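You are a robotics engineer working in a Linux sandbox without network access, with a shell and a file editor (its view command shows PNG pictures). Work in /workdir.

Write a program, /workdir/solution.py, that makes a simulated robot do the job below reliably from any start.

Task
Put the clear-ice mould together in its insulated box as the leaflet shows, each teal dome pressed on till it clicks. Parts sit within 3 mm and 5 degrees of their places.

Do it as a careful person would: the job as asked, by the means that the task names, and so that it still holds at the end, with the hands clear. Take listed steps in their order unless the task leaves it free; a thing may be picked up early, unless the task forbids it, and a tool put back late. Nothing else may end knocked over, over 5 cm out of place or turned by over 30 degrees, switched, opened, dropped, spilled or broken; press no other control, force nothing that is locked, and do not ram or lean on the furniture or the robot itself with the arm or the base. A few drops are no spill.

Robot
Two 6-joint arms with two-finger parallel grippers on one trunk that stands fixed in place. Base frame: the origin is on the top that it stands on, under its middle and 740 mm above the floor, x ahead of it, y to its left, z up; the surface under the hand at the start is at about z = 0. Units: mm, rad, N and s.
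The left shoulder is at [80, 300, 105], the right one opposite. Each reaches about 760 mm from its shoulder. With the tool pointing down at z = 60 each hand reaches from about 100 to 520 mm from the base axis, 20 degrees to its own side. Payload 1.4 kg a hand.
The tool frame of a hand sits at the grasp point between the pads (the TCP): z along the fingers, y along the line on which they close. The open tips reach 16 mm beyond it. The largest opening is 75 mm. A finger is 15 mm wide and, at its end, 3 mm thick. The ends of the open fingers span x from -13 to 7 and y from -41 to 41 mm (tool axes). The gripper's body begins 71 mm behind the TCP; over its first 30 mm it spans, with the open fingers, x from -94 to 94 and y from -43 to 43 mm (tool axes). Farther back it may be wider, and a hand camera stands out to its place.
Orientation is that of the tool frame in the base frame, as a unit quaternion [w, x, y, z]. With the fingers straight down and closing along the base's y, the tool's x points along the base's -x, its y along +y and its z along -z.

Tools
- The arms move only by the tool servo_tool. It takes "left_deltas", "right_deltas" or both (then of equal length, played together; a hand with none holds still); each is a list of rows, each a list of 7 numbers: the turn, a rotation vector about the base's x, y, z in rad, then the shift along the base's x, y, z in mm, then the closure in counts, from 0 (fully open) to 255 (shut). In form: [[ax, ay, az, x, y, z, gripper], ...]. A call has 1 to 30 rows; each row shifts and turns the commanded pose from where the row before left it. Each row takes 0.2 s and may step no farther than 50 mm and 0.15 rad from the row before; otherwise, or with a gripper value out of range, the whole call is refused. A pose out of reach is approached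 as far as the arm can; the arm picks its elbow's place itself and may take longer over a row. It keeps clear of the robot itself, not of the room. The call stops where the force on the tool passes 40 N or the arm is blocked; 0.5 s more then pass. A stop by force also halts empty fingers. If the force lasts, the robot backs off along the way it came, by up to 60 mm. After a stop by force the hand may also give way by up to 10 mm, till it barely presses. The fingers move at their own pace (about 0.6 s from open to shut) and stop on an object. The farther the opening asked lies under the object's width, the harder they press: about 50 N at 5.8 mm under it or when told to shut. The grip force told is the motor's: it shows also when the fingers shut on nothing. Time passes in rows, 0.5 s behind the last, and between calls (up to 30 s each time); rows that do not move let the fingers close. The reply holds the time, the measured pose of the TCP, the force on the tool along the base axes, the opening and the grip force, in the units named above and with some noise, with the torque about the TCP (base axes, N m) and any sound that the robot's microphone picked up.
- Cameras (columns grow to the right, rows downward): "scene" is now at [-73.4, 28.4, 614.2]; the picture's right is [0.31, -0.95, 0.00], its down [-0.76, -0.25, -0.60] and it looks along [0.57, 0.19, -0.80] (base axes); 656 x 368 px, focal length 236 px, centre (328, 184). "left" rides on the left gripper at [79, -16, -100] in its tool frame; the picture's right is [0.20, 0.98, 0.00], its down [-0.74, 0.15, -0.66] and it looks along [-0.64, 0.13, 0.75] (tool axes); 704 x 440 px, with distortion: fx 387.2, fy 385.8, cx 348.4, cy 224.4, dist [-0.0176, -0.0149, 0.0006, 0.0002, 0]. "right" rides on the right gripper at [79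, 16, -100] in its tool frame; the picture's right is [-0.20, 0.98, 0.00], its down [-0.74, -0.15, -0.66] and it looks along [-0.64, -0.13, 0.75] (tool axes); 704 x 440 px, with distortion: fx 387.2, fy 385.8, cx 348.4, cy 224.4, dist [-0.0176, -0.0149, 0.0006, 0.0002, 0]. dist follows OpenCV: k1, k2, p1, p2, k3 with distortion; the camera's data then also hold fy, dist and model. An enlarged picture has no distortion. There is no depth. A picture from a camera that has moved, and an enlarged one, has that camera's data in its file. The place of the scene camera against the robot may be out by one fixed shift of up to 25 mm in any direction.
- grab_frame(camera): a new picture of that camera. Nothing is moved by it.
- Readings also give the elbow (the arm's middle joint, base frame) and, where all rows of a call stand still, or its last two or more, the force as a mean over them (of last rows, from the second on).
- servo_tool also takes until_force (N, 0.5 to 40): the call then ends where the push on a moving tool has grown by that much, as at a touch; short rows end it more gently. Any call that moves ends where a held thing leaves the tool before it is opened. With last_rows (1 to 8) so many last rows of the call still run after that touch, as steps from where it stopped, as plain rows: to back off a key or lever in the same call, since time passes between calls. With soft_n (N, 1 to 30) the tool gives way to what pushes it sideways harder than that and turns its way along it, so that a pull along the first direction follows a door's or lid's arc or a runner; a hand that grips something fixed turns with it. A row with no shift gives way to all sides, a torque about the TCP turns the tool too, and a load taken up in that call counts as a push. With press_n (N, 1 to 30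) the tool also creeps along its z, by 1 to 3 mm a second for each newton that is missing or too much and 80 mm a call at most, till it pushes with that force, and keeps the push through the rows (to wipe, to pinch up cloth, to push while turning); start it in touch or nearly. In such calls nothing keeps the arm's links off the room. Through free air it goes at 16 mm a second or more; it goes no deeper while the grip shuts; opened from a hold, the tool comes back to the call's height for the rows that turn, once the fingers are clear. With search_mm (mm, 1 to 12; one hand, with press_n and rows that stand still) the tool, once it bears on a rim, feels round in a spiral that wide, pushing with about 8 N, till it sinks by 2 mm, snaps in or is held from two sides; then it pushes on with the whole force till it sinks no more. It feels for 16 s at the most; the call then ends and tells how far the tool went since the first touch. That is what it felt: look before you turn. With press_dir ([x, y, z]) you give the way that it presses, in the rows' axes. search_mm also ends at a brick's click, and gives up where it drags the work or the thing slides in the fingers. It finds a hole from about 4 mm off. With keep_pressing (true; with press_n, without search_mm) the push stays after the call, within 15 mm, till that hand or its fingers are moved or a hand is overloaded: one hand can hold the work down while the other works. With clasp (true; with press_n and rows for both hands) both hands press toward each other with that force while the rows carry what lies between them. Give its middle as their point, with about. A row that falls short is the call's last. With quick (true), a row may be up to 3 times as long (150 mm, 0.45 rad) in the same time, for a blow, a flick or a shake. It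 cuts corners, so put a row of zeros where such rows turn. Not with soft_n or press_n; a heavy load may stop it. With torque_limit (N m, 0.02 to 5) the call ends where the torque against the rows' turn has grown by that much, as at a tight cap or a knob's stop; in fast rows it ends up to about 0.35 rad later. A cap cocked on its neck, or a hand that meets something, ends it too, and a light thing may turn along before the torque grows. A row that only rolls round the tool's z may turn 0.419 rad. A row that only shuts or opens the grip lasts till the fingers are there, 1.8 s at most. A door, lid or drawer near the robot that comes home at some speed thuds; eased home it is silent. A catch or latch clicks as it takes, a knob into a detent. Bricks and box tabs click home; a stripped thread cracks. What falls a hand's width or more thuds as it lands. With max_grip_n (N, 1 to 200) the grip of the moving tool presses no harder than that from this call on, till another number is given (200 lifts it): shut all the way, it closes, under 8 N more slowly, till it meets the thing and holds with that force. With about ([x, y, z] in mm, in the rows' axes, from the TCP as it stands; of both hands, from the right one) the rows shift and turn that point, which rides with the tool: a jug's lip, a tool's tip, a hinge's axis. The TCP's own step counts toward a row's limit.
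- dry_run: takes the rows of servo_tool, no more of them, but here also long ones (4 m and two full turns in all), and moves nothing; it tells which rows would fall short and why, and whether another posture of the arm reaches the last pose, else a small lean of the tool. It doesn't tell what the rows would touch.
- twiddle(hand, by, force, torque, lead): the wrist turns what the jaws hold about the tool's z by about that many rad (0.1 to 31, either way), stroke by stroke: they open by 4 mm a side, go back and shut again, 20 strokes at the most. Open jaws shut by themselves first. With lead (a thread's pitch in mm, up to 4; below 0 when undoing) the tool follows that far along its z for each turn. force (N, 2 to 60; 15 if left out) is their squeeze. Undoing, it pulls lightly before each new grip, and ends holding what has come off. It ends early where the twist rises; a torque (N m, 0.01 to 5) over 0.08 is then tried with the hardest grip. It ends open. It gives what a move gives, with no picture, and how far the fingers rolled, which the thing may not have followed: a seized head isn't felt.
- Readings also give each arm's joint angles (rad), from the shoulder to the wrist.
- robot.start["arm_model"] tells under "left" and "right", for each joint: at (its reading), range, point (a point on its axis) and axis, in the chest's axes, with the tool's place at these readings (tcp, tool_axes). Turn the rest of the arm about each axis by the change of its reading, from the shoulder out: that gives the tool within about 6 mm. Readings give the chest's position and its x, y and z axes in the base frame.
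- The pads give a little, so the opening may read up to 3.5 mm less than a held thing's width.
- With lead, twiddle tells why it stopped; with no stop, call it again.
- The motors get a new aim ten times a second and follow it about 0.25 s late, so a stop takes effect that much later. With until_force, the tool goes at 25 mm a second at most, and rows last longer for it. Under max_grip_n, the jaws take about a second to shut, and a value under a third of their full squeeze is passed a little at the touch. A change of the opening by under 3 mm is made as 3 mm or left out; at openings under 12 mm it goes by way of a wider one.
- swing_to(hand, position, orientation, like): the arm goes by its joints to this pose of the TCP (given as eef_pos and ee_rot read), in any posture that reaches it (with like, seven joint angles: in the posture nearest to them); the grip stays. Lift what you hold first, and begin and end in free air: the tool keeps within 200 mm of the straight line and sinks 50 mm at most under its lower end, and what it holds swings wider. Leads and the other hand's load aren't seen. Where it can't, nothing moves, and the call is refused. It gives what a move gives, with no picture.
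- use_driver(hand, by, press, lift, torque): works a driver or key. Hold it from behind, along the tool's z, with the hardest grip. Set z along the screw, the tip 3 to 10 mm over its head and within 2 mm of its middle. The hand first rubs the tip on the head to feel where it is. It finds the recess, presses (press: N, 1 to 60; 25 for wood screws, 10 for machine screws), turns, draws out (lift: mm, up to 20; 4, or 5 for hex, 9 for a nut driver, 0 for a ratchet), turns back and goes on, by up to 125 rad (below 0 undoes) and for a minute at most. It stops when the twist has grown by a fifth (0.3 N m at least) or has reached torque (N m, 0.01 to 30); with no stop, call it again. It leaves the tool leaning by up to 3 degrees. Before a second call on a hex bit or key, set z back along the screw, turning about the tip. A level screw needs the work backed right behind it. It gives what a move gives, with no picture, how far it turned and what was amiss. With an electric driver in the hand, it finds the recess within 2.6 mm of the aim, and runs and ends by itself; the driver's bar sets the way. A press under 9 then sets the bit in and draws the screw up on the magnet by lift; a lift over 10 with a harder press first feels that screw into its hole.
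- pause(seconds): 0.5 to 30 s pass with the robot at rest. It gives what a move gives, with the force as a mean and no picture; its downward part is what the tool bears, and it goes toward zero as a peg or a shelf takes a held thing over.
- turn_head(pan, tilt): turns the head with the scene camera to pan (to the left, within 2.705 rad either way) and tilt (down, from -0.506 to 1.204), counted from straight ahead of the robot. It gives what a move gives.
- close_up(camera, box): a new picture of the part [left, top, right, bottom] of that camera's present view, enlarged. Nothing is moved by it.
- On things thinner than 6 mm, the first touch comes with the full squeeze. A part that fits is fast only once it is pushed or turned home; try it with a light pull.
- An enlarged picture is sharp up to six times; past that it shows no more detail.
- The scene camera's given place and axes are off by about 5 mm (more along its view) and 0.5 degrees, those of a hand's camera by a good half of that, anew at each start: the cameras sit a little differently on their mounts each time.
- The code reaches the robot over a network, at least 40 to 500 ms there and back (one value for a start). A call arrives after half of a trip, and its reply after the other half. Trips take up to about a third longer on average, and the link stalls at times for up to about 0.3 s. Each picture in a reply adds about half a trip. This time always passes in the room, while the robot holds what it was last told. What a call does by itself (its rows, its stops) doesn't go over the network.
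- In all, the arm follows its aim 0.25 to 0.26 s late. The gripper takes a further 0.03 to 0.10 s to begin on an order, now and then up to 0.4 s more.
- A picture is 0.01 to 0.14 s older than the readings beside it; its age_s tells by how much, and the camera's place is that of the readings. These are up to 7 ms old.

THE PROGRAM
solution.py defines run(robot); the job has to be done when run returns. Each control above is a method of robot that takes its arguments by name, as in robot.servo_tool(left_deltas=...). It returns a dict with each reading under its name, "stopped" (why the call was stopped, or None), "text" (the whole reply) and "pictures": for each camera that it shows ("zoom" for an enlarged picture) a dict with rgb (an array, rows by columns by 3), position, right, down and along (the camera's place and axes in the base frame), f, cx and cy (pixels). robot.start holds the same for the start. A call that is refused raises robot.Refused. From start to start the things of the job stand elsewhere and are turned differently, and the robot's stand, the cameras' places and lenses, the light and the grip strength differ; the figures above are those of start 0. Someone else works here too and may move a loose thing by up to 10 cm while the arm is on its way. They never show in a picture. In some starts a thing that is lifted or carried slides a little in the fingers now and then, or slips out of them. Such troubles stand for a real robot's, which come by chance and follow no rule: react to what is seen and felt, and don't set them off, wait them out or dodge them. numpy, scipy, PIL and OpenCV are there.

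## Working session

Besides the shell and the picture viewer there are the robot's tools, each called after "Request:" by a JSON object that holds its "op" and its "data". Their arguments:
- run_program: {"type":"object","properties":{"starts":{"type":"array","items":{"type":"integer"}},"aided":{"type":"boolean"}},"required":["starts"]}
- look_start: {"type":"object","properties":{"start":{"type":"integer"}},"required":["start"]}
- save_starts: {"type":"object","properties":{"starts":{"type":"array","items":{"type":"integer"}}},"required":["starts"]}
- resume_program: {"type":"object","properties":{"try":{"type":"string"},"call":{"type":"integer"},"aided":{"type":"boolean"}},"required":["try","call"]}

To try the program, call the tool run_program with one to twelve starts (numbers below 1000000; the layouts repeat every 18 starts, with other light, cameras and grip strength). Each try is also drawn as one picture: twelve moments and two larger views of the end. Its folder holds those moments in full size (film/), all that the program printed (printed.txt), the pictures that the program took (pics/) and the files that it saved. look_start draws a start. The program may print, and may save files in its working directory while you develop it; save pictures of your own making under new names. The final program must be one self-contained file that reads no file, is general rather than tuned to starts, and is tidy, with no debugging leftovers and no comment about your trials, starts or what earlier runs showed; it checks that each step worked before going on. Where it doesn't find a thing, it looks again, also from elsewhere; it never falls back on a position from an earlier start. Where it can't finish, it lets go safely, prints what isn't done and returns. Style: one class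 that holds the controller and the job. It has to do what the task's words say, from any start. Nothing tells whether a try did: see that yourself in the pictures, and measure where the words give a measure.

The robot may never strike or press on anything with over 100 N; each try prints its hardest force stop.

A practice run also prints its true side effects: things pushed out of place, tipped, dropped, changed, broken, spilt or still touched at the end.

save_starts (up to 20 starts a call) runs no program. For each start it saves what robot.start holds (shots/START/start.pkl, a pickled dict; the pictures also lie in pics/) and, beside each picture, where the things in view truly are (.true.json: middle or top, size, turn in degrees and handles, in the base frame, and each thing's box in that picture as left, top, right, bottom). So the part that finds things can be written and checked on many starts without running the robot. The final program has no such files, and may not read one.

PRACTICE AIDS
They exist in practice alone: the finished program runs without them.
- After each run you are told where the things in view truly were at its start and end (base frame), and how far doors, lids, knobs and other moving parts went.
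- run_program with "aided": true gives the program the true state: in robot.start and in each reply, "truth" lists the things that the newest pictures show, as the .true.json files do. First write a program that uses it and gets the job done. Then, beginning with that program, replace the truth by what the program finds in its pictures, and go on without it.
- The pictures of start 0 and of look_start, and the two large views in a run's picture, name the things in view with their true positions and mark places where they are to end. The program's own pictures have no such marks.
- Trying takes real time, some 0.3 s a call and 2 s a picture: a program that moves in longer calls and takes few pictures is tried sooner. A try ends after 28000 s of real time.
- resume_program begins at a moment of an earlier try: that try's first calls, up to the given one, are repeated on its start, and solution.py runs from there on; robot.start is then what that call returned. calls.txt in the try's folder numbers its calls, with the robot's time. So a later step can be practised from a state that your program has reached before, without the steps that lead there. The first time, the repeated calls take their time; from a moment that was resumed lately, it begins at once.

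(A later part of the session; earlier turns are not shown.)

```bash
cd /workdir; cat src/c_vision.py src/d_parts.py
```

```text
# ---------------------------------------------------------------- pictures

COLOURS = {'light': (.33, .34, .33), 'teal': (-1, .6, .4), 'blue': (-1, 0, 1), 'yellow': (.5, .5, -1), 'orange': (1, -.6, -.4)}


def picture(camera, data):
    axes = ortho(np.array([data['right'], data['down'], data['along']], float).T)
    return Record(camera=camera, rgb=data['rgb'], size=np.array(data['rgb'].shape[1::-1]), told=pose(axes, data['position']),
                  f=np.array([data['f'], data.get('fy', data['f'])]), centre=np.array([data['cx'], data['cy']]) - .5,
                  dist=np.array(data.get('dist', np.zeros(5))), planes={})


def plane(pic, colour):
    if colour not in pic.planes:
        pic.planes[colour] = cv2.GaussianBlur(pic.rgb.astype(np.float32) @ np.float32(COLOURS[colour]), (0, 0), .7)
    return pic.planes[colour]


def project(pic, points):
    x, y = np.moveaxis(points[..., :2] / np.maximum(points[..., 2:], 1), -1, 0)
    k1, k2, p1, p2, _ = pic.dist
    r2 = np.minimum(x * x + y * y, 2)
    gain = 1 + k1 * r2 + k2 * r2 * r2
    bent = np.stack([x * gain + 2 * p1 * x * y + p2 * (r2 + 2 * x * x), y * gain + p1 * (r2 + 2 * y * y) + 2 * p2 * x * y], -1)
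    return bent * pic.f + pic.centre


def in_view(pic, points, border=3):
    uv = project(pic, points)
    return (points[..., 2] > 20) & (uv > border).all(-1) & (uv < pic.size - 1 - border).all(-1)


def sample(image, uv):
    uv = uv.astype(np.float32)
    return cv2.remap(image, uv[..., 0], uv[..., 1], cv2.INTER_LINEAR, borderMode=cv2.BORDER_REPLICATE)


def trace(pic, form, T, cover):
    """The visible outline of a shape whose pose in the camera is T, thinned out evenly in the picture."""
    o = outline(form, inv(T)[:3, 3])
    C = apply(T, o.points)
    uv = project(pic, C)
    step = project(pic, apply(T, o.points + .2 * o.along)) - uv
    normal = unit(np.c_[step[:, 1], -step[:, 0]])
    normal *= -np.sign((normal * (project(pic, apply(T, o.points + .2 * o.inward)) - uv)).sum(1))[:, None]
    seen = o.seen & in_view(pic, C) & (norm(step) * C[:, 2] > .03 * pic.f[0])
    seen[seen] = ~hidden(C[seen], np.zeros(3), cover)
    i = np.flatnonzero(seen)
    i = i[np.sort(np.unique(np.c_[uv[i] // 3, np.round(normal[i] * 1.2)], axis=0, return_index=True)[1])]
    return Record(index=i, points=o.points[i], uv=uv[i], normal=normal[i], tone=o.tone[i],
                  colour=np.where(o.crease[i], 'light', form.colour), sigma=np.hypot(.45, .12 * pic.f[0] / C[i, 2]))


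def find_edges(pic, t, reach):
    """Adds to a trace the three best edges across each of its points."""
    offsets = np.arange(-reach - 1, reach + 1.01, .5)
    slope = np.zeros((len(t.uv), len(offsets)), np.float32)
    for colour in set(t.colour):
        k = t.colour == colour
        normal = t.normal[k, None]
        for side, way, _ in corners((-1.2, 0, 1.2), (-1, 1), (0,)):
            at = t.uv[k, None] + side * normal[..., ::-1] * (-1, 1) + (offsets + .6 * way)[:, None] * normal
            slope[k] -= way / 3.6 * sample(plane(pic, colour), at)
    slope = np.where(t.tone[:, None] == 0, np.abs(slope), slope * t.tone[:, None])
    a, b, c = slope[:, :-2], slope[:, 1:-1], slope[:, 2:]
    peak = np.where((b >= a) & (b > c) & (b > 1.6), b, 0)
    peak[peak < .2 * peak.max(1, keepdims=True)] = 0
    best = np.argsort(-peak, 1)[:, :3]
    t.strength, skew, curve = (np.take_along_axis(m, best, 1) for m in (peak, a - c, a - 2 * b + c))
    t.found = offsets[1:-1][best] + .25 * skew / np.minimum(curve, -1e-6) * (t.strength > 0)


def misfit(pic, t, T, soft):
    """How far each point lies from its edge (px), its weight, and the derivative by a twist of the shape."""
    C = apply(T, t.points)
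    error = ((project(pic, C) - t.uv) * t.normal).sum(1)[:, None] - t.found
    scale = np.hypot(soft, 2 * t.sigma)
    best = (np.sqrt(t.strength) / (1 + (error / scale[:, None]) ** 2)).argmax(1)[:, None]
    error, strength = (np.take_along_axis(m, best, 1)[:, 0] for m in (error, t.strength))
    weight = np.minimum(strength / 5, 1) / (1 + (1.6 * error / scale) ** 2) ** 2 / (t.sigma ** 2 + soft ** 2 / 4)
    t.hit = (strength > 0) & (np.abs(error) < 2.2 * t.sigma)
    m = t.normal * pic.f / C[:, 2:]
    G = np.c_[m, -(m * C[:, :2]).sum(1) / C[:, 2]] @ T[:3, :3]
    return error, weight, np.c_[np.cross(t.points, G), G]


def point_motion(pic, T, points, root):
    """How the points move in the picture with each of the twists in root."""
    uv = project(pic, apply(T, points))
    return np.stack([project(pic, apply(T @ twist(.01 * x), points)) - uv for x in root.T], -1) / .01


def coarse_guesses(pic, t, motion, count):
    """The best of many trial poses, laid out along the ways in which the outline is least certain."""
    across = (motion * t.normal[..., None]).sum(1)
    _, spread, ways = np.linalg.svd(motion.reshape(-1, 6) / np.sqrt(len(across)), full_matrices=False)
    cell = max(2., spread[0] / 7, (spread[:3].prod() / 60) ** (1 / 3))
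    grids = [np.arange(-n, n + 1) * cell / s for s in spread[:4] for n in [int(3.3 * s / cell)]]
    trials = np.stack(np.meshgrid(*grids), -1).reshape(-1, 4)
    trials = trials[norm(trials) < 3.4] @ ways[:4]
    keep = np.arange(0, len(across), len(across) // 140 + 1)
    score = np.zeros(len(trials))
    for colour in set(t.colour[keep]):
        k = keep[t.colour[keep] == colour]
        image = cv2.GaussianBlur(plane(pic, colour), (0, 0), .45 * cell)
        slopes = np.dstack([cv2.Sobel(image, -1, 1, 0), cv2.Sobel(image, -1, 0, 1)]) * cell / 16
        at = t.uv[k, None] + np.einsum('pij,tj->pti', motion[k], trials)
        g = np.concatenate([sample(slopes, at[:, i:i + 20000]) for i in range(0, len(trials), 20000)], 1)
        size = norm(g)
        agree = -(g * t.normal[k, None]).sum(-1) / (size + 1e-6)
        agree = np.where(t.tone[k, None] == 0, np.abs(agree), np.maximum(agree * t.tone[k, None], 0))
        score += (agree ** 6 * size / (size + 4) * ((at > 0) & (at < pic.size)).all(-1)).sum(0)
    score *= 1 - .012 * norm(trials) ** 2
    guesses = []
    for _ in range(count):
        guesses.append(trials[score.argmax()])
        score[norm((trials - guesses[-1]) @ ways.T * spread) < 2.5 * cell] = 0
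    return guesses, cell


def fit_outline(pic, form, T, covariance, cover):
    """Fits the pose T of a shape in the camera to the picture. The prior is the covariance of a twist of the shape.

    Returns the twist and its covariance in units of the prior's root, with the share of the outline that was found.
    """
    root = np.linalg.cholesky(covariance)
    t = trace(pic, form, T, cover)
    if len(t.uv) < 12:
        return None
    motion = point_motion(pic, T, t.points, root)
    doubt = np.sqrt((motion ** 2).sum() / len(t.uv))
    gain = max(1, np.sqrt(pic.f[0] / 400))
    guesses, first = [np.zeros(6)], 3 * doubt + 3
    if doubt > 2.5:
        guesses, cell = coarse_guesses(pic, t, motion, 3)
        first = 2.5 * cell + 2
    fits = []
    for u in guesses:
        for reach in [r for r in (first, first / 2) if r > 5 * gain] + [4 * gain, 2.5 * gain]:
            t = trace(pic, form, T @ twist(root @ u), cover)
            if len(t.uv) < 12:
                break
            find_edges(pic, t, reach)
            for soft in reach * np.array([.6, .45, .3, .2, .1]) * (reach > 3 * gain):
                error, weight, J = misfit(pic, t, T @ twist(root @ u), soft)
                J, weight = J @ root, weight * min(.3, 50 / len(weight))
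                information = np.eye(6) + J.T @ (weight[:, None] * J)
                u = u - np.linalg.solve(information, u + J.T @ (weight * error))
        else:
            fits.append(Record(u=u, covariance=inv(information), root=root, share=t.hit.mean(), hits=t.hit.sum(), trace=t))
    return max(fits, key=lambda fit: fit.hits * fit.share * (1 - .015 * fit.u @ fit.u), default=None)


def likeness(pic, tint):
    """How much each pixel has of a tint, log(red / green) + i log(blue / green). The tint 0 is white."""
    logs = np.log(pic.rgb.astype(np.float32) + 8)
    chroma = logs[..., 0] - logs[..., 1] + 1j * (logs[..., 2] - logs[..., 1])
    grey = (np.abs(chroma) < .15) & (pic.rgb[..., 1] > 70)
    grey.flat[0] = True
    chroma -= chroma[grey].mean()
    if tint == 0:
        return np.clip((logs[..., 1] - np.median(logs[..., 1][grey]) - .15) / .25, 0, 1) * np.exp(-(np.abs(chroma) / .2) ** 2)
    ratio = chroma / tint
    return np.clip(np.minimum(ratio.real / .3 - 1, 5.5 - ratio.real / .4), 0, 1) * np.exp(-(ratio.imag * abs(tint) / .13) ** 2)


def outside(xy, a, b, r):
    """The distance from a rectangle with the half sizes a and b, grown by r."""
    dx, dy = np.abs(xy[..., 0]) - a, np.abs(xy[..., 1]) - b
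    return np.hypot(np.maximum(dx, 0), np.maximum(dy, 0)) + np.minimum(np.maximum(dx, dy), 0) - r


def blobs(pic, camera, kind, count):
    """The likeliest poses of things of a kind, from their colour and size in a plan view of the table."""
    cell = 3.
    grid = np.stack(np.meshgrid(np.arange(-60, 780, cell), np.arange(-640, 840, cell), [kind.foot + kind.middle]), -1)[:, :, 0]
    points = apply(inv(camera), grid)
    plan = sample(likeness(pic, kind.tint).astype(np.float32), project(pic, points)) * in_view(pic, points)
    a, b, r = kind.footprint
    n = int((np.hypot(a, b) + r + kind.blur + 12) / cell)
    patch = np.stack(np.meshgrid(*[np.arange(-n, n + 1) * cell] * 2), -1)
    yaws = np.arange(0, np.pi, np.pi / 30) if a else [0.]
    scores = []
    for yaw in yaws:
        local = patch @ spin(Z, yaw)[:2, :2]
        d = outside(local, a, b, r)
        hole = np.any([norm(local - (x, 0)) < 25 for x in kind.holes] + [np.zeros(d.shape, bool)], 0)
        inner, outer = (d < 1.5) & ~hole, (d > kind.blur) & (d < kind.blur + 12) | hole
        scores.append(cv2.filter2D(plan, -1, np.float32(inner / inner.sum() - outer / outer.sum()), borderType=cv2.BORDER_CONSTANT))
    score, turn = np.max(scores, 0), np.argmax(scores, 0)
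    found = []
    while len(found) < count and score.max() > .15:
        i = np.unravel_index(score.argmax(), score.shape)
        found.append(pose(spin(Z, yaws[turn[i]]), (*grid[i][:2], kind.foot)))
        score[norm(grid - grid[i]) < .8 * a + 1.5 * r + 10] = 0
    return found


# ---------------------------------------------------------------- the parts

TILTS = np.radians(np.arange(-30, 50, 3))
HOLE_PITCH = 78.08


def grips(*points, turns=(0,)):
    """The tool's poses in a part's frame for a hold at these points."""
    return np.concatenate([pose(tool_turn(turn, TILTS), p) @ shift(-PAD) for p in points for turn in turns])


def kind(name, form, footprint, height, bulk=None, **more):
    """The footprint is (half length, half width, radius); the bulk is a list of (x, y, *footprint, top)."""
    rounded = footprint[0] == 0
    turns = pose(spin(Z, np.arange(0, 2 * np.pi, np.pi / (15 if rounded else 1))))
    plain = dict(count=3 if rounded else 1, sought=(7, 0 if rounded else .05), foot=0, middle=height / 2, blur=8, holes=(), squeeze=200, slack=.7)
    return Record(name=name, form=form, footprint=footprint, height=height, round=rounded, turns=turns,
                  bulk=np.array(bulk or [(0, 0, *footprint, height)], float), **{**plain, **more})


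def extent(kind, margin):
    """Points round a part, in its frame."""
    a, b, r = kind.footprint
    return corners(np.linspace(-1, 1, int(a / 20) + 2) * (a + r + margin), np.array([-1, 1]) * (b + r + margin), (0, kind.height))


def over(seat, kind, height):
    """A part's pose on its way down to a seat. A long baffle starts out leaning toward the robot, which eases the wrist."""
    slant = np.radians(5) * np.sign(seat[:2, 1] @ seat[:2, 3]) * np.clip(height / kind.mouth, 0, 1) * (kind is LONG)
    return shift(height * Z) @ seat @ pose(spin(X, slant))


def backed(tools, back, upright=False):
    """The tool's poses drawn back, either straight up or halfway between that and along the fingers."""
    return shift(back * (Z if upright else unit(Z - tools[..., :3, 2]))) @ tools


# foot: its height as it is stored; width: between the pads; opening, release: of the fingers to take it and to let go;
# mouth: the height over its seat from which on it can touch; slack: how well it has to be lined up there.
BOX = kind('box', box_shape(), (135.5, 67.6, 0), 77.1, tint=-.17 + .16j, blur=30, sought=(15, .07),
           bulk=[(0, k * 58.7, 135.5, 8.9, 0, 77.1) for k in (-1, 1)] + [(k * 126.6, 0, 8.9, 67.6, 0, 77.1) for k in (-1, 1)])
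LONG = kind('long baffle', baffle_shape('light', 0, 117, 39.1, True), (117, 2, 0), 56, foot=6, count=2, sought=(2, .015),
            grips=grips((0, 0, 42), (-20, 0, 42), (20, 0, 42), (60, 0, 42)), width=4, opening=26, release=14, mouth=62)
SHORT = kind('short baffle', baffle_shape('orange', 1, 49, 31, False), (49, 2, 0), 56, foot=6, count=2, sought=(14, .15), middle=38, tint=.85 - 1.05j, blur=30,
             grips=grips((0, 0, 43), (15, 0, 43)), width=4, opening=26, release=16, mouth=62)
DECK = kind('deck', deck_shape(), (117, 48.9, 0), 26, middle=6, tint=0, blur=3, holes=HOLE_PITCH * np.arange(-1, 2),
            bulk=[(0, 0, 117, 48.9, 0, 6)] + [(0, k * 43.5, 15.5, 2.1, 0, 26) for k in (-1, 1)],
            grips=grips((0, 43.5, 17), turns=(0, np.pi)), width=4.1, opening=26, release=16, mouth=7, slack=1.2)
CUP = kind('cup', cup_shape(), (0, 0, 30), 32, middle=24, tint=-.8 + .5j,
           grips=grips((0, 0, 24)), width=60, opening=75, release=67, mouth=9, slack=1.2, squeeze=25)
DOME = kind('dome', dome_shape(), (0, 0, 30), 36, middle=13, tint=-.79 - .07j,
            bulk=[(0, 0, 0, 0, 30, 18), (0, 0, 0, 0, 22, 28), (0, 0, 0, 0, 9, 36)],
            grips=grips((0, 0, 10)), width=60, opening=75, release=67, mouth=5, slack=.6)
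VENT = kind('vent', vent_shape(), (0, 0, 9), 25, middle=19, tint=.22 - 1.2j,
            grips=grips((0, 0, 19.5)), width=18, opening=40, release=32, mouth=11, slack=.5, squeeze=20)

# The leaflet's steps: what goes in, what carries it, and its seats on each of those.
STEPS = [(LONG, BOX, [shift((0, k * 31, 15)) for k in (-1, 1)]),
         (SHORT, BOX, [pose(spin(Z, np.pi / 2), (k * 39.1, 0, 15)) for k in (-1, 1)]),
         (DECK, BOX, [shift((0, 0, 71))]),
         (CUP, DECK, [shift((x, 0, -7.3)) for x in DECK.holes]),
         (DOME, CUP, [shift((0, 0, 28))]),
         (VENT, DOME, [shift((0, 0, 25.1))])]
```

```bash
cd /workdir; sed -n 1,290p src/e_job.py
```

```text
# ---------------------------------------------------------------- the controller and the job

# An arm's errors in the filter, and how large they may be.
OFFSET, PLAY, BACKLASH, SAG, BASE, TOOL, DRIFT, MOUNT = (slice(6 * i, 6 * i + 6) for i in range(8))
ARM_DOUBT = np.r_[[.02] * 6, [.0012] * 6, [.0015] * 6, 0, .005, .005, .02, .02, 0, [.01] * 3, [6] * 3, [.02] * 3, [3] * 3,
                  [.002] * 3, [.5] * 3, [.004] * 3, 1.7, 1.7, 3]
PICTURE_DOUBT = np.array([.0004, .0004, .0006, .08, .08, .2])
GRIP_DOUBT = np.array([.012, .03, .008, 1.2, .3, 1.2])
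SLIDE_DOUBT = np.array([.004, .05, .003, 2, .1, 2])
DEAD_BAND = np.array([.001, .001, .001, .002, .002, .003])
LIFTS = [(0, 0), (.15, 0), (.3, 0), (.5, 0), (.75, 0), (0, .3), (.2, .25), (.4, .4), (0, .6), (.7, .5)]
PRESS = 28


def on_table(across, turn):
    return np.array([.002, .002, turn, across, across, .3])


class MouldBuilder:
    def __init__(self, robot):
        self.robot, self.bodies, self.arms, self.free_spots = robot, [], {}, []
        self.x, self.P = np.zeros(0), np.zeros((0, 0))
        self.scene = self.allot([.01] * 3 + [13] * 3)
        self.box = None
        for hand in SIDE:
            limits = (np.array(robot.start['arm_model'][hand]['range'])[[0, 1, 3, 4, 5, 6]].T - JOINT_ZERO) * JOINT_SIGN[hand]
            self.arms[hand] = Record(errors=self.allot(ARM_DOUBT), low=limits.min(0), high=limits.max(0), q=None, command=None,
                                     way=np.ones(6), bias=np.zeros(6), opening=75, gap=75, load=None, parked=False)
            self.x[self.arms[hand].errors][BACKLASH] = -.002 * np.array([1, 0, 0, .5, 1, .7])
        self.read(robot.start)

    # ------------------------------------------------------------ the filter

    def allot(self, doubt):
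        n = len(self.x)
        self.x, self.P = np.r_[self.x, np.zeros(len(doubt))], np.pad(self.P, (0, len(doubt)))
        self.P[n:, n:] = np.diag(np.square(doubt))
        return slice(n, len(self.x))

    def add_body(self, kind, T, doubt):
        self.bodies.append(Record(kind=kind, T=T, hand=None, seat=None, index=self.allot(doubt)))
        return self.bodies[-1]

    def loosen(self, body, doubt, frame=np.eye(4)):
        root = adjoint(frame) * doubt
        self.P[body.index, body.index] += root @ root.T

    def reset(self, body, T, doubt, frame=np.eye(4)):
        body.T, self.P[body.index], self.P[:, body.index] = T, 0, 0
        self.loosen(body, doubt, frame)

    def read(self, reply):
        """Takes in the readings. What an arm's model does not explain is forgotten as the arm moves on."""
        for hand, arm in self.arms.items():
            q = (np.array(reply[hand + '_joint angles'])[[0, 1, 3, 4, 5, 6]] - JOINT_ZERO) * JOINT_SIGN[hand]
            T, points, axes = forward(hand, q)
            J = np.cross(axes, T[:3, 3] - points)
            q += np.linalg.solve(J @ J.T + 200 ** 2 * np.eye(6), J @ (reply[hand + '_eef_pos'] - T[:3, 3]))
            step = np.zeros(6) if arm.q is None else q - arm.q
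            keep = np.ones(len(ARM_DOUBT))
            keep[PLAY] = np.exp(-np.maximum(np.abs(step) - .0008, 0) / .003)
            keep[DRIFT] = np.exp(-max(norm(step) - .003, 0) / .6)
            F, k = np.diag(keep), arm.errors
            F[PLAY, BACKLASH] = np.diag((1 - keep[PLAY]) * np.sign(step))
            self.x[k], self.P[k] = F @ self.x[k], F @ self.P[k]
            self.P[:, k] = self.P[:, k] @ F.T
            self.P[k, k] += np.diag((1 - keep ** 2) * ARM_DOUBT ** 2)
            arm.q, arm.gap, arm.force = q, reply[hand + '_finger_gap'], np.array(reply[hand + '_contact_force'])

    def tool_model(self, hand, q):
        """Where the tool truly is at these readings."""
        e = self.x[self.arms[hand].errors]
        T = forward(hand, q + e[OFFSET] + e[PLAY] + e[SAG] * gravity_load(*forward(hand, q)))[0]
        return shift(shoulder(hand)) @ twist(e[BASE]) @ shift(-shoulder(hand)) @ T @ twist(e[TOOL] + e[DRIFT])

    def postures(self, hand, T):
        """The readings at which the tool truly has these poses."""
        aim = T
        for _ in range(4):
            aim = T @ inv(self.tool_model(hand, inverse(hand, aim))) @ aim
        return inverse(hand, aim)

    def tool(self, hand):
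        return self.tool_model(hand, self.arms[hand].q)

    def where(self, body):
        return self.tool(body.hand) @ body.T if body.hand else body.T

    def tool_slopes(self, hand):
        """The tool's twist for a change in each of the filter's numbers."""
        arm, J = self.arms[hand], np.zeros((6, len(self.x)))
        T, points, axes = forward(hand, arm.q)
        own = J[:, arm.errors]
        own[:, OFFSET] = own[:, PLAY] = np.r_[axes.T, np.cross(points, axes).T]
        own[:, SAG] = own[:, OFFSET] * gravity_load(T, points, axes)
        own[:, BASE] = adjoint(shift(shoulder(hand)))
        own[:, TOOL] = own[:, DRIFT] = adjoint(self.tool(hand))
        return J

    def camera(self, pic):
        """The camera's true pose, and its twist for a change in each of the filter's numbers."""
        if pic.camera == 'scene':
            e, J = self.x[self.scene], np.zeros((6, len(self.x)))
            T = shift(e[3:]) @ pic.told @ pose(rot(e[:3]))
            J[:, self.scene] = np.c_[adjoint(T)[:, :3], np.eye(6)[:, 3:]]
            return T, J
        k, J = self.arms[pic.camera].errors, self.tool_slopes(pic.camera)
        T = self.tool(pic.camera) @ camera_mount(pic.camera) @ twist(self.x[k][MOUNT])
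        J[:, k][:, MOUNT] = adjoint(T)
        return T, J

    def cover(self, pic, body):
        """The solids that may hide a body, in the base frame."""
        solids = [s for other in self.bodies if other is not body and other.T is not None
                  and norm(self.where(other)[:3, 3] - self.where(body)[:3, 3]) < 300
                  for s in moved(self.where(other), other.kind.form.solids)]
        for hand, arm in self.arms.items():
            solids += moved(self.tool(hand), gripper_solids(arm.gap))
            if hand != pic.camera:
                solids += moved(self.tool(hand), [block((30, 110), (-40, 40), (-135, -88)), block((-85, 0), (-40, 40), (-200, -100))])
                centres = link_spheres(forward(hand, arm.q)[1])
                solids += [hull(np.concatenate([c + corners(*[(-32, 32)] * 3) for c in centres[[i, j]]])) for i, j in ((0, 3), (3, 7), (7, 8))]
        if body.kind.foot and not body.hand and body.seat is None:
            solids += moved(body.T, [block((-130, 130), (-90, 90), (-6, 14.5))])
        if body.kind is CUP and body.seat is not None:
            solids += moved(body.T, [block((-70, 70), (-70, 70), (0, 13.3))])
        return solids

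    def track(self, pic, body, least=.6):
        """Fits a body to a picture, and takes the result in if enough of its outline is there. Returns the fit or None."""
        camera, J = self.camera(pic)
        T = self.where(body)
        H = adjoint(inv(T)) @ ((self.tool_slopes(body.hand) if body.hand else 0) - J)
        if body.index:
            H[:, body.index] += np.eye(6)
        noise = adjoint(inv(T) @ pose(camera[:3, :3], T[:3, 3])) * PICTURE_DOUBT
        cover = moved(inv(camera), self.cover(pic, body)) if body.index else []
        fit = fit_outline(pic, body.kind.form, inv(camera) @ T, H @ self.P @ H.T + noise @ noise.T, cover)
        if fit is None or fit.share < least or fit.hits < 16 or fit.u @ fit.u > 30:
            return None
        gain = self.P @ H.T @ inv(fit.root).T
        self.x += gain @ fit.u
        self.P -= gain @ (np.eye(6) - fit.covariance) @ gain.T
        for other in self.bodies:
            if other.T is not None:
                other.T = other.T @ twist(self.x[other.index])
            self.x[other.index] = 0
        return fit

    # ------------------------------------------------------------ looking

    def shoot(self, camera):
        return picture(camera, self.robot.grab_frame(camera=camera)['pictures'][camera])

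    def enlarge(self, pic, *bodies, margin=15):
        """A new picture of the part of a camera's view that holds these bodies."""
        points = np.concatenate([apply(inv(self.camera(pic)[0]) @ self.where(b), extent(b.kind, margin)) for b in bodies])
        uv = np.clip(project(pic, points), 0, pic.size)
        half = pic.size / 2 * np.clip((np.ptp(uv, axis=0) / pic.size).max(), 1 / 6, 1)
        middle = np.clip((uv.min(0) + uv.max(0)) / 2, half, pic.size - half)
        reply = self.robot.close_up(camera=pic.camera, box=[int(v) for v in np.r_[middle - half, middle + half]])
        return picture(pic.camera, reply['pictures']['zoom'])

    def look(self, camera, *bodies):
        """Tracks the bodies in one new picture, and tells which of them were seen."""
        pic = self.enlarge(self.overview, *bodies) if camera == 'scene' else self.shoot(camera)
        return [self.track(pic, body) is not None for body in bodies]

    def calibrate_camera(self, pic):
        self.track(pic, Record(kind=Record(form=finger_shape(75)), T=np.eye(4), hand=pic.camera, index=None), least=.4)

    def loose(self, kind):
        return [b for b in self.bodies if b.kind is kind and b.seat is None and b.T is not None and not b.hand]

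    def missing(self, kind):
        return kind.count - sum(b.kind is kind and b.T is not None for b in self.bodies)

    def guesses(self, pic, kind):
        if kind is not LONG:
            return blobs(pic, self.camera(pic)[0], kind, 7)
        return [short.T @ shift((x, y, 0)) for short in self.loose(SHORT)[:1] for y in (36.2, -36.2, 72.4, -72.4)
                for x in [66 * np.sign(np.mean([(inv(short.T) @ b.T)[0, 3] for b in self.loose(SHORT)]))]]

    def search(self, pic, kind):
        """Looks in a picture for the things of a kind that are not known yet."""
        for T in self.guesses(pic, kind):
            if not self.missing(kind):
                break
            others = [b for b in self.bodies if b.T is not None and not b.hand and (b.kind is kind or b.kind is BOX)]
            if any(outside(apply(inv(b.T), T[:3, 3]), *b.kind.footprint) < (22 if b.kind is SHORT else 8) for b in others):
                continue
            doubt = on_table(*kind.sought)
            body = next((b for b in self.bodies if b.kind is kind and b.T is None), None) or self.add_body(kind, None, doubt)
            self.reset(body, T, doubt)
            if self.track(self.enlarge(pic, body, margin=25), body, least=.62) is None:
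                body.T = None

    def find(self, kind):
        """Looks for all things of a kind: from the head, from the head with the arms elsewhere, then with the hands."""
        for pan in (1.05, .3, 1.7):
            if self.missing(kind):
                for hand in SIDE:
                    self.park(hand, pan)
                self.overview = self.shoot('scene')
                self.search(self.overview, kind)
        for x, y, _ in corners((220, 480), (-300, 0, 300, 550), (0,)):
            hand = 'left' if y >= 0 else 'right'
            if self.missing(kind) and self.box and self.view(hand, (x, y, 0), 380):
                self.search(self.shoot(hand), kind)

    def view(self, hand, point, distance, roll=0.):
        """Brings a hand's camera to look at a point."""
        mount, arm = camera_mount(hand), self.arms[hand]
        R = tool_turn(np.arange(0, 2 * np.pi, .2)[:, None], np.radians(np.arange(-30, 30, 6))).reshape(-1, 3, 3)
        q = self.postures(hand, pose(R, point - R @ apply(mount, distance * unit((0, -.25, 1)))))
        cost = self.strain(hand, q) + 3 * self.crowding(hand, q, self.obstacles(), 75, 30) + (q[:, 5] - roll) ** 2 / 2
        if not np.isfinite(cost).any() or np.nanmin(cost) > 6:
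            return False
        self.travel(hand, q[np.nanargmin(cost)], 75)
        return True

    # ------------------------------------------------------------ room to move

    def obstacles(self, without=(), more=()):
        """Upright blocks as rows of x, y, yaw, half length, half width, radius and top."""
        rows = [(0, 0, 0, 0, 0, 45, 700)] + [(*shoulder(hand)[:2], 0, 0, 0, 50, 130) for hand in SIDE]
        if self.box:
            rows.append((self.box.T[0, 3] + 220, self.box.T[1, 3], 0, 110, 150, 0, 300))       # the leaflet behind the box
        placed = [(b.kind, b.T) for b in self.bodies if b.T is not None and not b.hand and all(b is not w for w in without)]
        for kind, T in placed + list(more):
            rows += [(*apply(T, (x, y, 0))[:2], heading(T), a, b, r, T[2, 3] + top) for x, y, a, b, r, top in kind.bulk]
        return np.array(rows)

    def crowding(self, hand, q, obstacles, gap, wary=0., load=None):
        """How near these postures come to anything: 1 at a touch, and falling off with the clearance."""
        spheres = hand_spheres(hand, gap)
        if load:
            points = apply(load.T, extent(load.kind, 0))
            spheres = np.r_[spheres, np.c_[points, np.tile((2, 4), (len(points), 1))]]
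        links = link_spheres(forward(hand, q)[1])
        centres = np.concatenate([apply(self.tool_model(hand, q), spheres[:, :3]), links[:, 4:]], 1)
        radius, soft = np.r_[spheres[:, 3:], np.tile((42, 15), (5, 1))].T
        clear = centres[..., 2].copy()
        for x, y, yaw, a, b, r, top in obstacles:
            aside, above = outside((centres[..., :2] - (x, y)) @ spin(Z, yaw)[:2, :2], a, b, r), centres[..., 2] - top
            clear = np.minimum(clear, np.hypot(np.maximum(aside, 0), np.maximum(above, 0)) + np.minimum(np.maximum(aside, above), 0))
        other = next(h for h in SIDE if h != hand)
        arm = np.r_[link_spheres(forward(other, self.arms[other].q)[1]), apply(self.tool(other), [(0, 0, -30), (50, 0, -100), (-44, 0, -90)])]
        for centre in arm:
            clear = np.minimum(clear, norm(centres - centre) - 70)
        for i in range(3):
            clear[:, :-5] = np.minimum(clear[:, :-5], norm(centres[:, :-5] - links[:, i, None]) - 35)
        return np.exp(np.minimum((radius - clear) / (soft + wary), 20)).max(1)

    def strain(self, hand, q):
        arm = self.arms[hand]
        margin = np.minimum(q - arm.low, arm.high - q)
        cost = np.exp(-margin / .12).sum(-1) * 3 + .3 * q[..., 4] ** 4 + .04 * q[..., 5] ** 2
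        return np.where((margin > .045).all(-1) & (np.abs(q[..., 4]) < 1.25), cost, np.inf)

    def rate(self, hand, kind, T, obstacles, placing):
        """The cost of each turn of a part at T and each hold on it, at the part and on the way to it."""
        holds = (kind.turns[:, None] @ kind.grips).reshape(-1, 4, 4)
        tools, ready = T @ holds, over(T, kind, kind.mouth + 3) @ holds
        stops = [tools, ready, backed(ready, 20)] if placing else [tools] + [backed(tools, back, kind.foot) for back in (35, 70)]
        cost = np.zeros(len(tools))
        for stop in stops:
            i = np.flatnonzero(np.isfinite(cost))
            q = self.postures(hand, stop[i])
            strain = self.strain(hand, q)
            if kind is DOME and placing and stop is tools:
                strain = np.maximum(strain, self.strain(hand, q + yielding(hand, q, -12 * Z)))
            fine = np.isfinite(strain)
            crowding = self.crowding(hand, q[fine], obstacles, kind.release if placing else kind.opening)
            strain[fine] += np.where(crowding < 1, 3 * crowding, np.inf)
            cost[i] = np.maximum(cost[i], strain)
        tilt = np.arccos(-tools[:, 2, 2])
        return (cost + tilt ** 2 / 2 + 2 * np.maximum(tilt - .55, 0)).reshape(len(kind.turns), -1) + (norm(apply(kind.grips, [PAD])[:, 0, :1]) / 90) ** 2

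    # ------------------------------------------------------------ moving

    def send(self, hand, path, force=None, free=True, **options):
        """Leads the joints through a path, a row for each posture. The command runs ahead by the joints' friction."""
        arm, rows = self.arms[hand], []
        start = stuck = arm.q
        for q in [*path, path[-1]]:
            arm.way = np.where((q - stuck) * arm.way < -DEAD_BAND, -arm.way, arm.way)
            stuck = np.where((q - stuck) * arm.way > 0, q, stuck)
```

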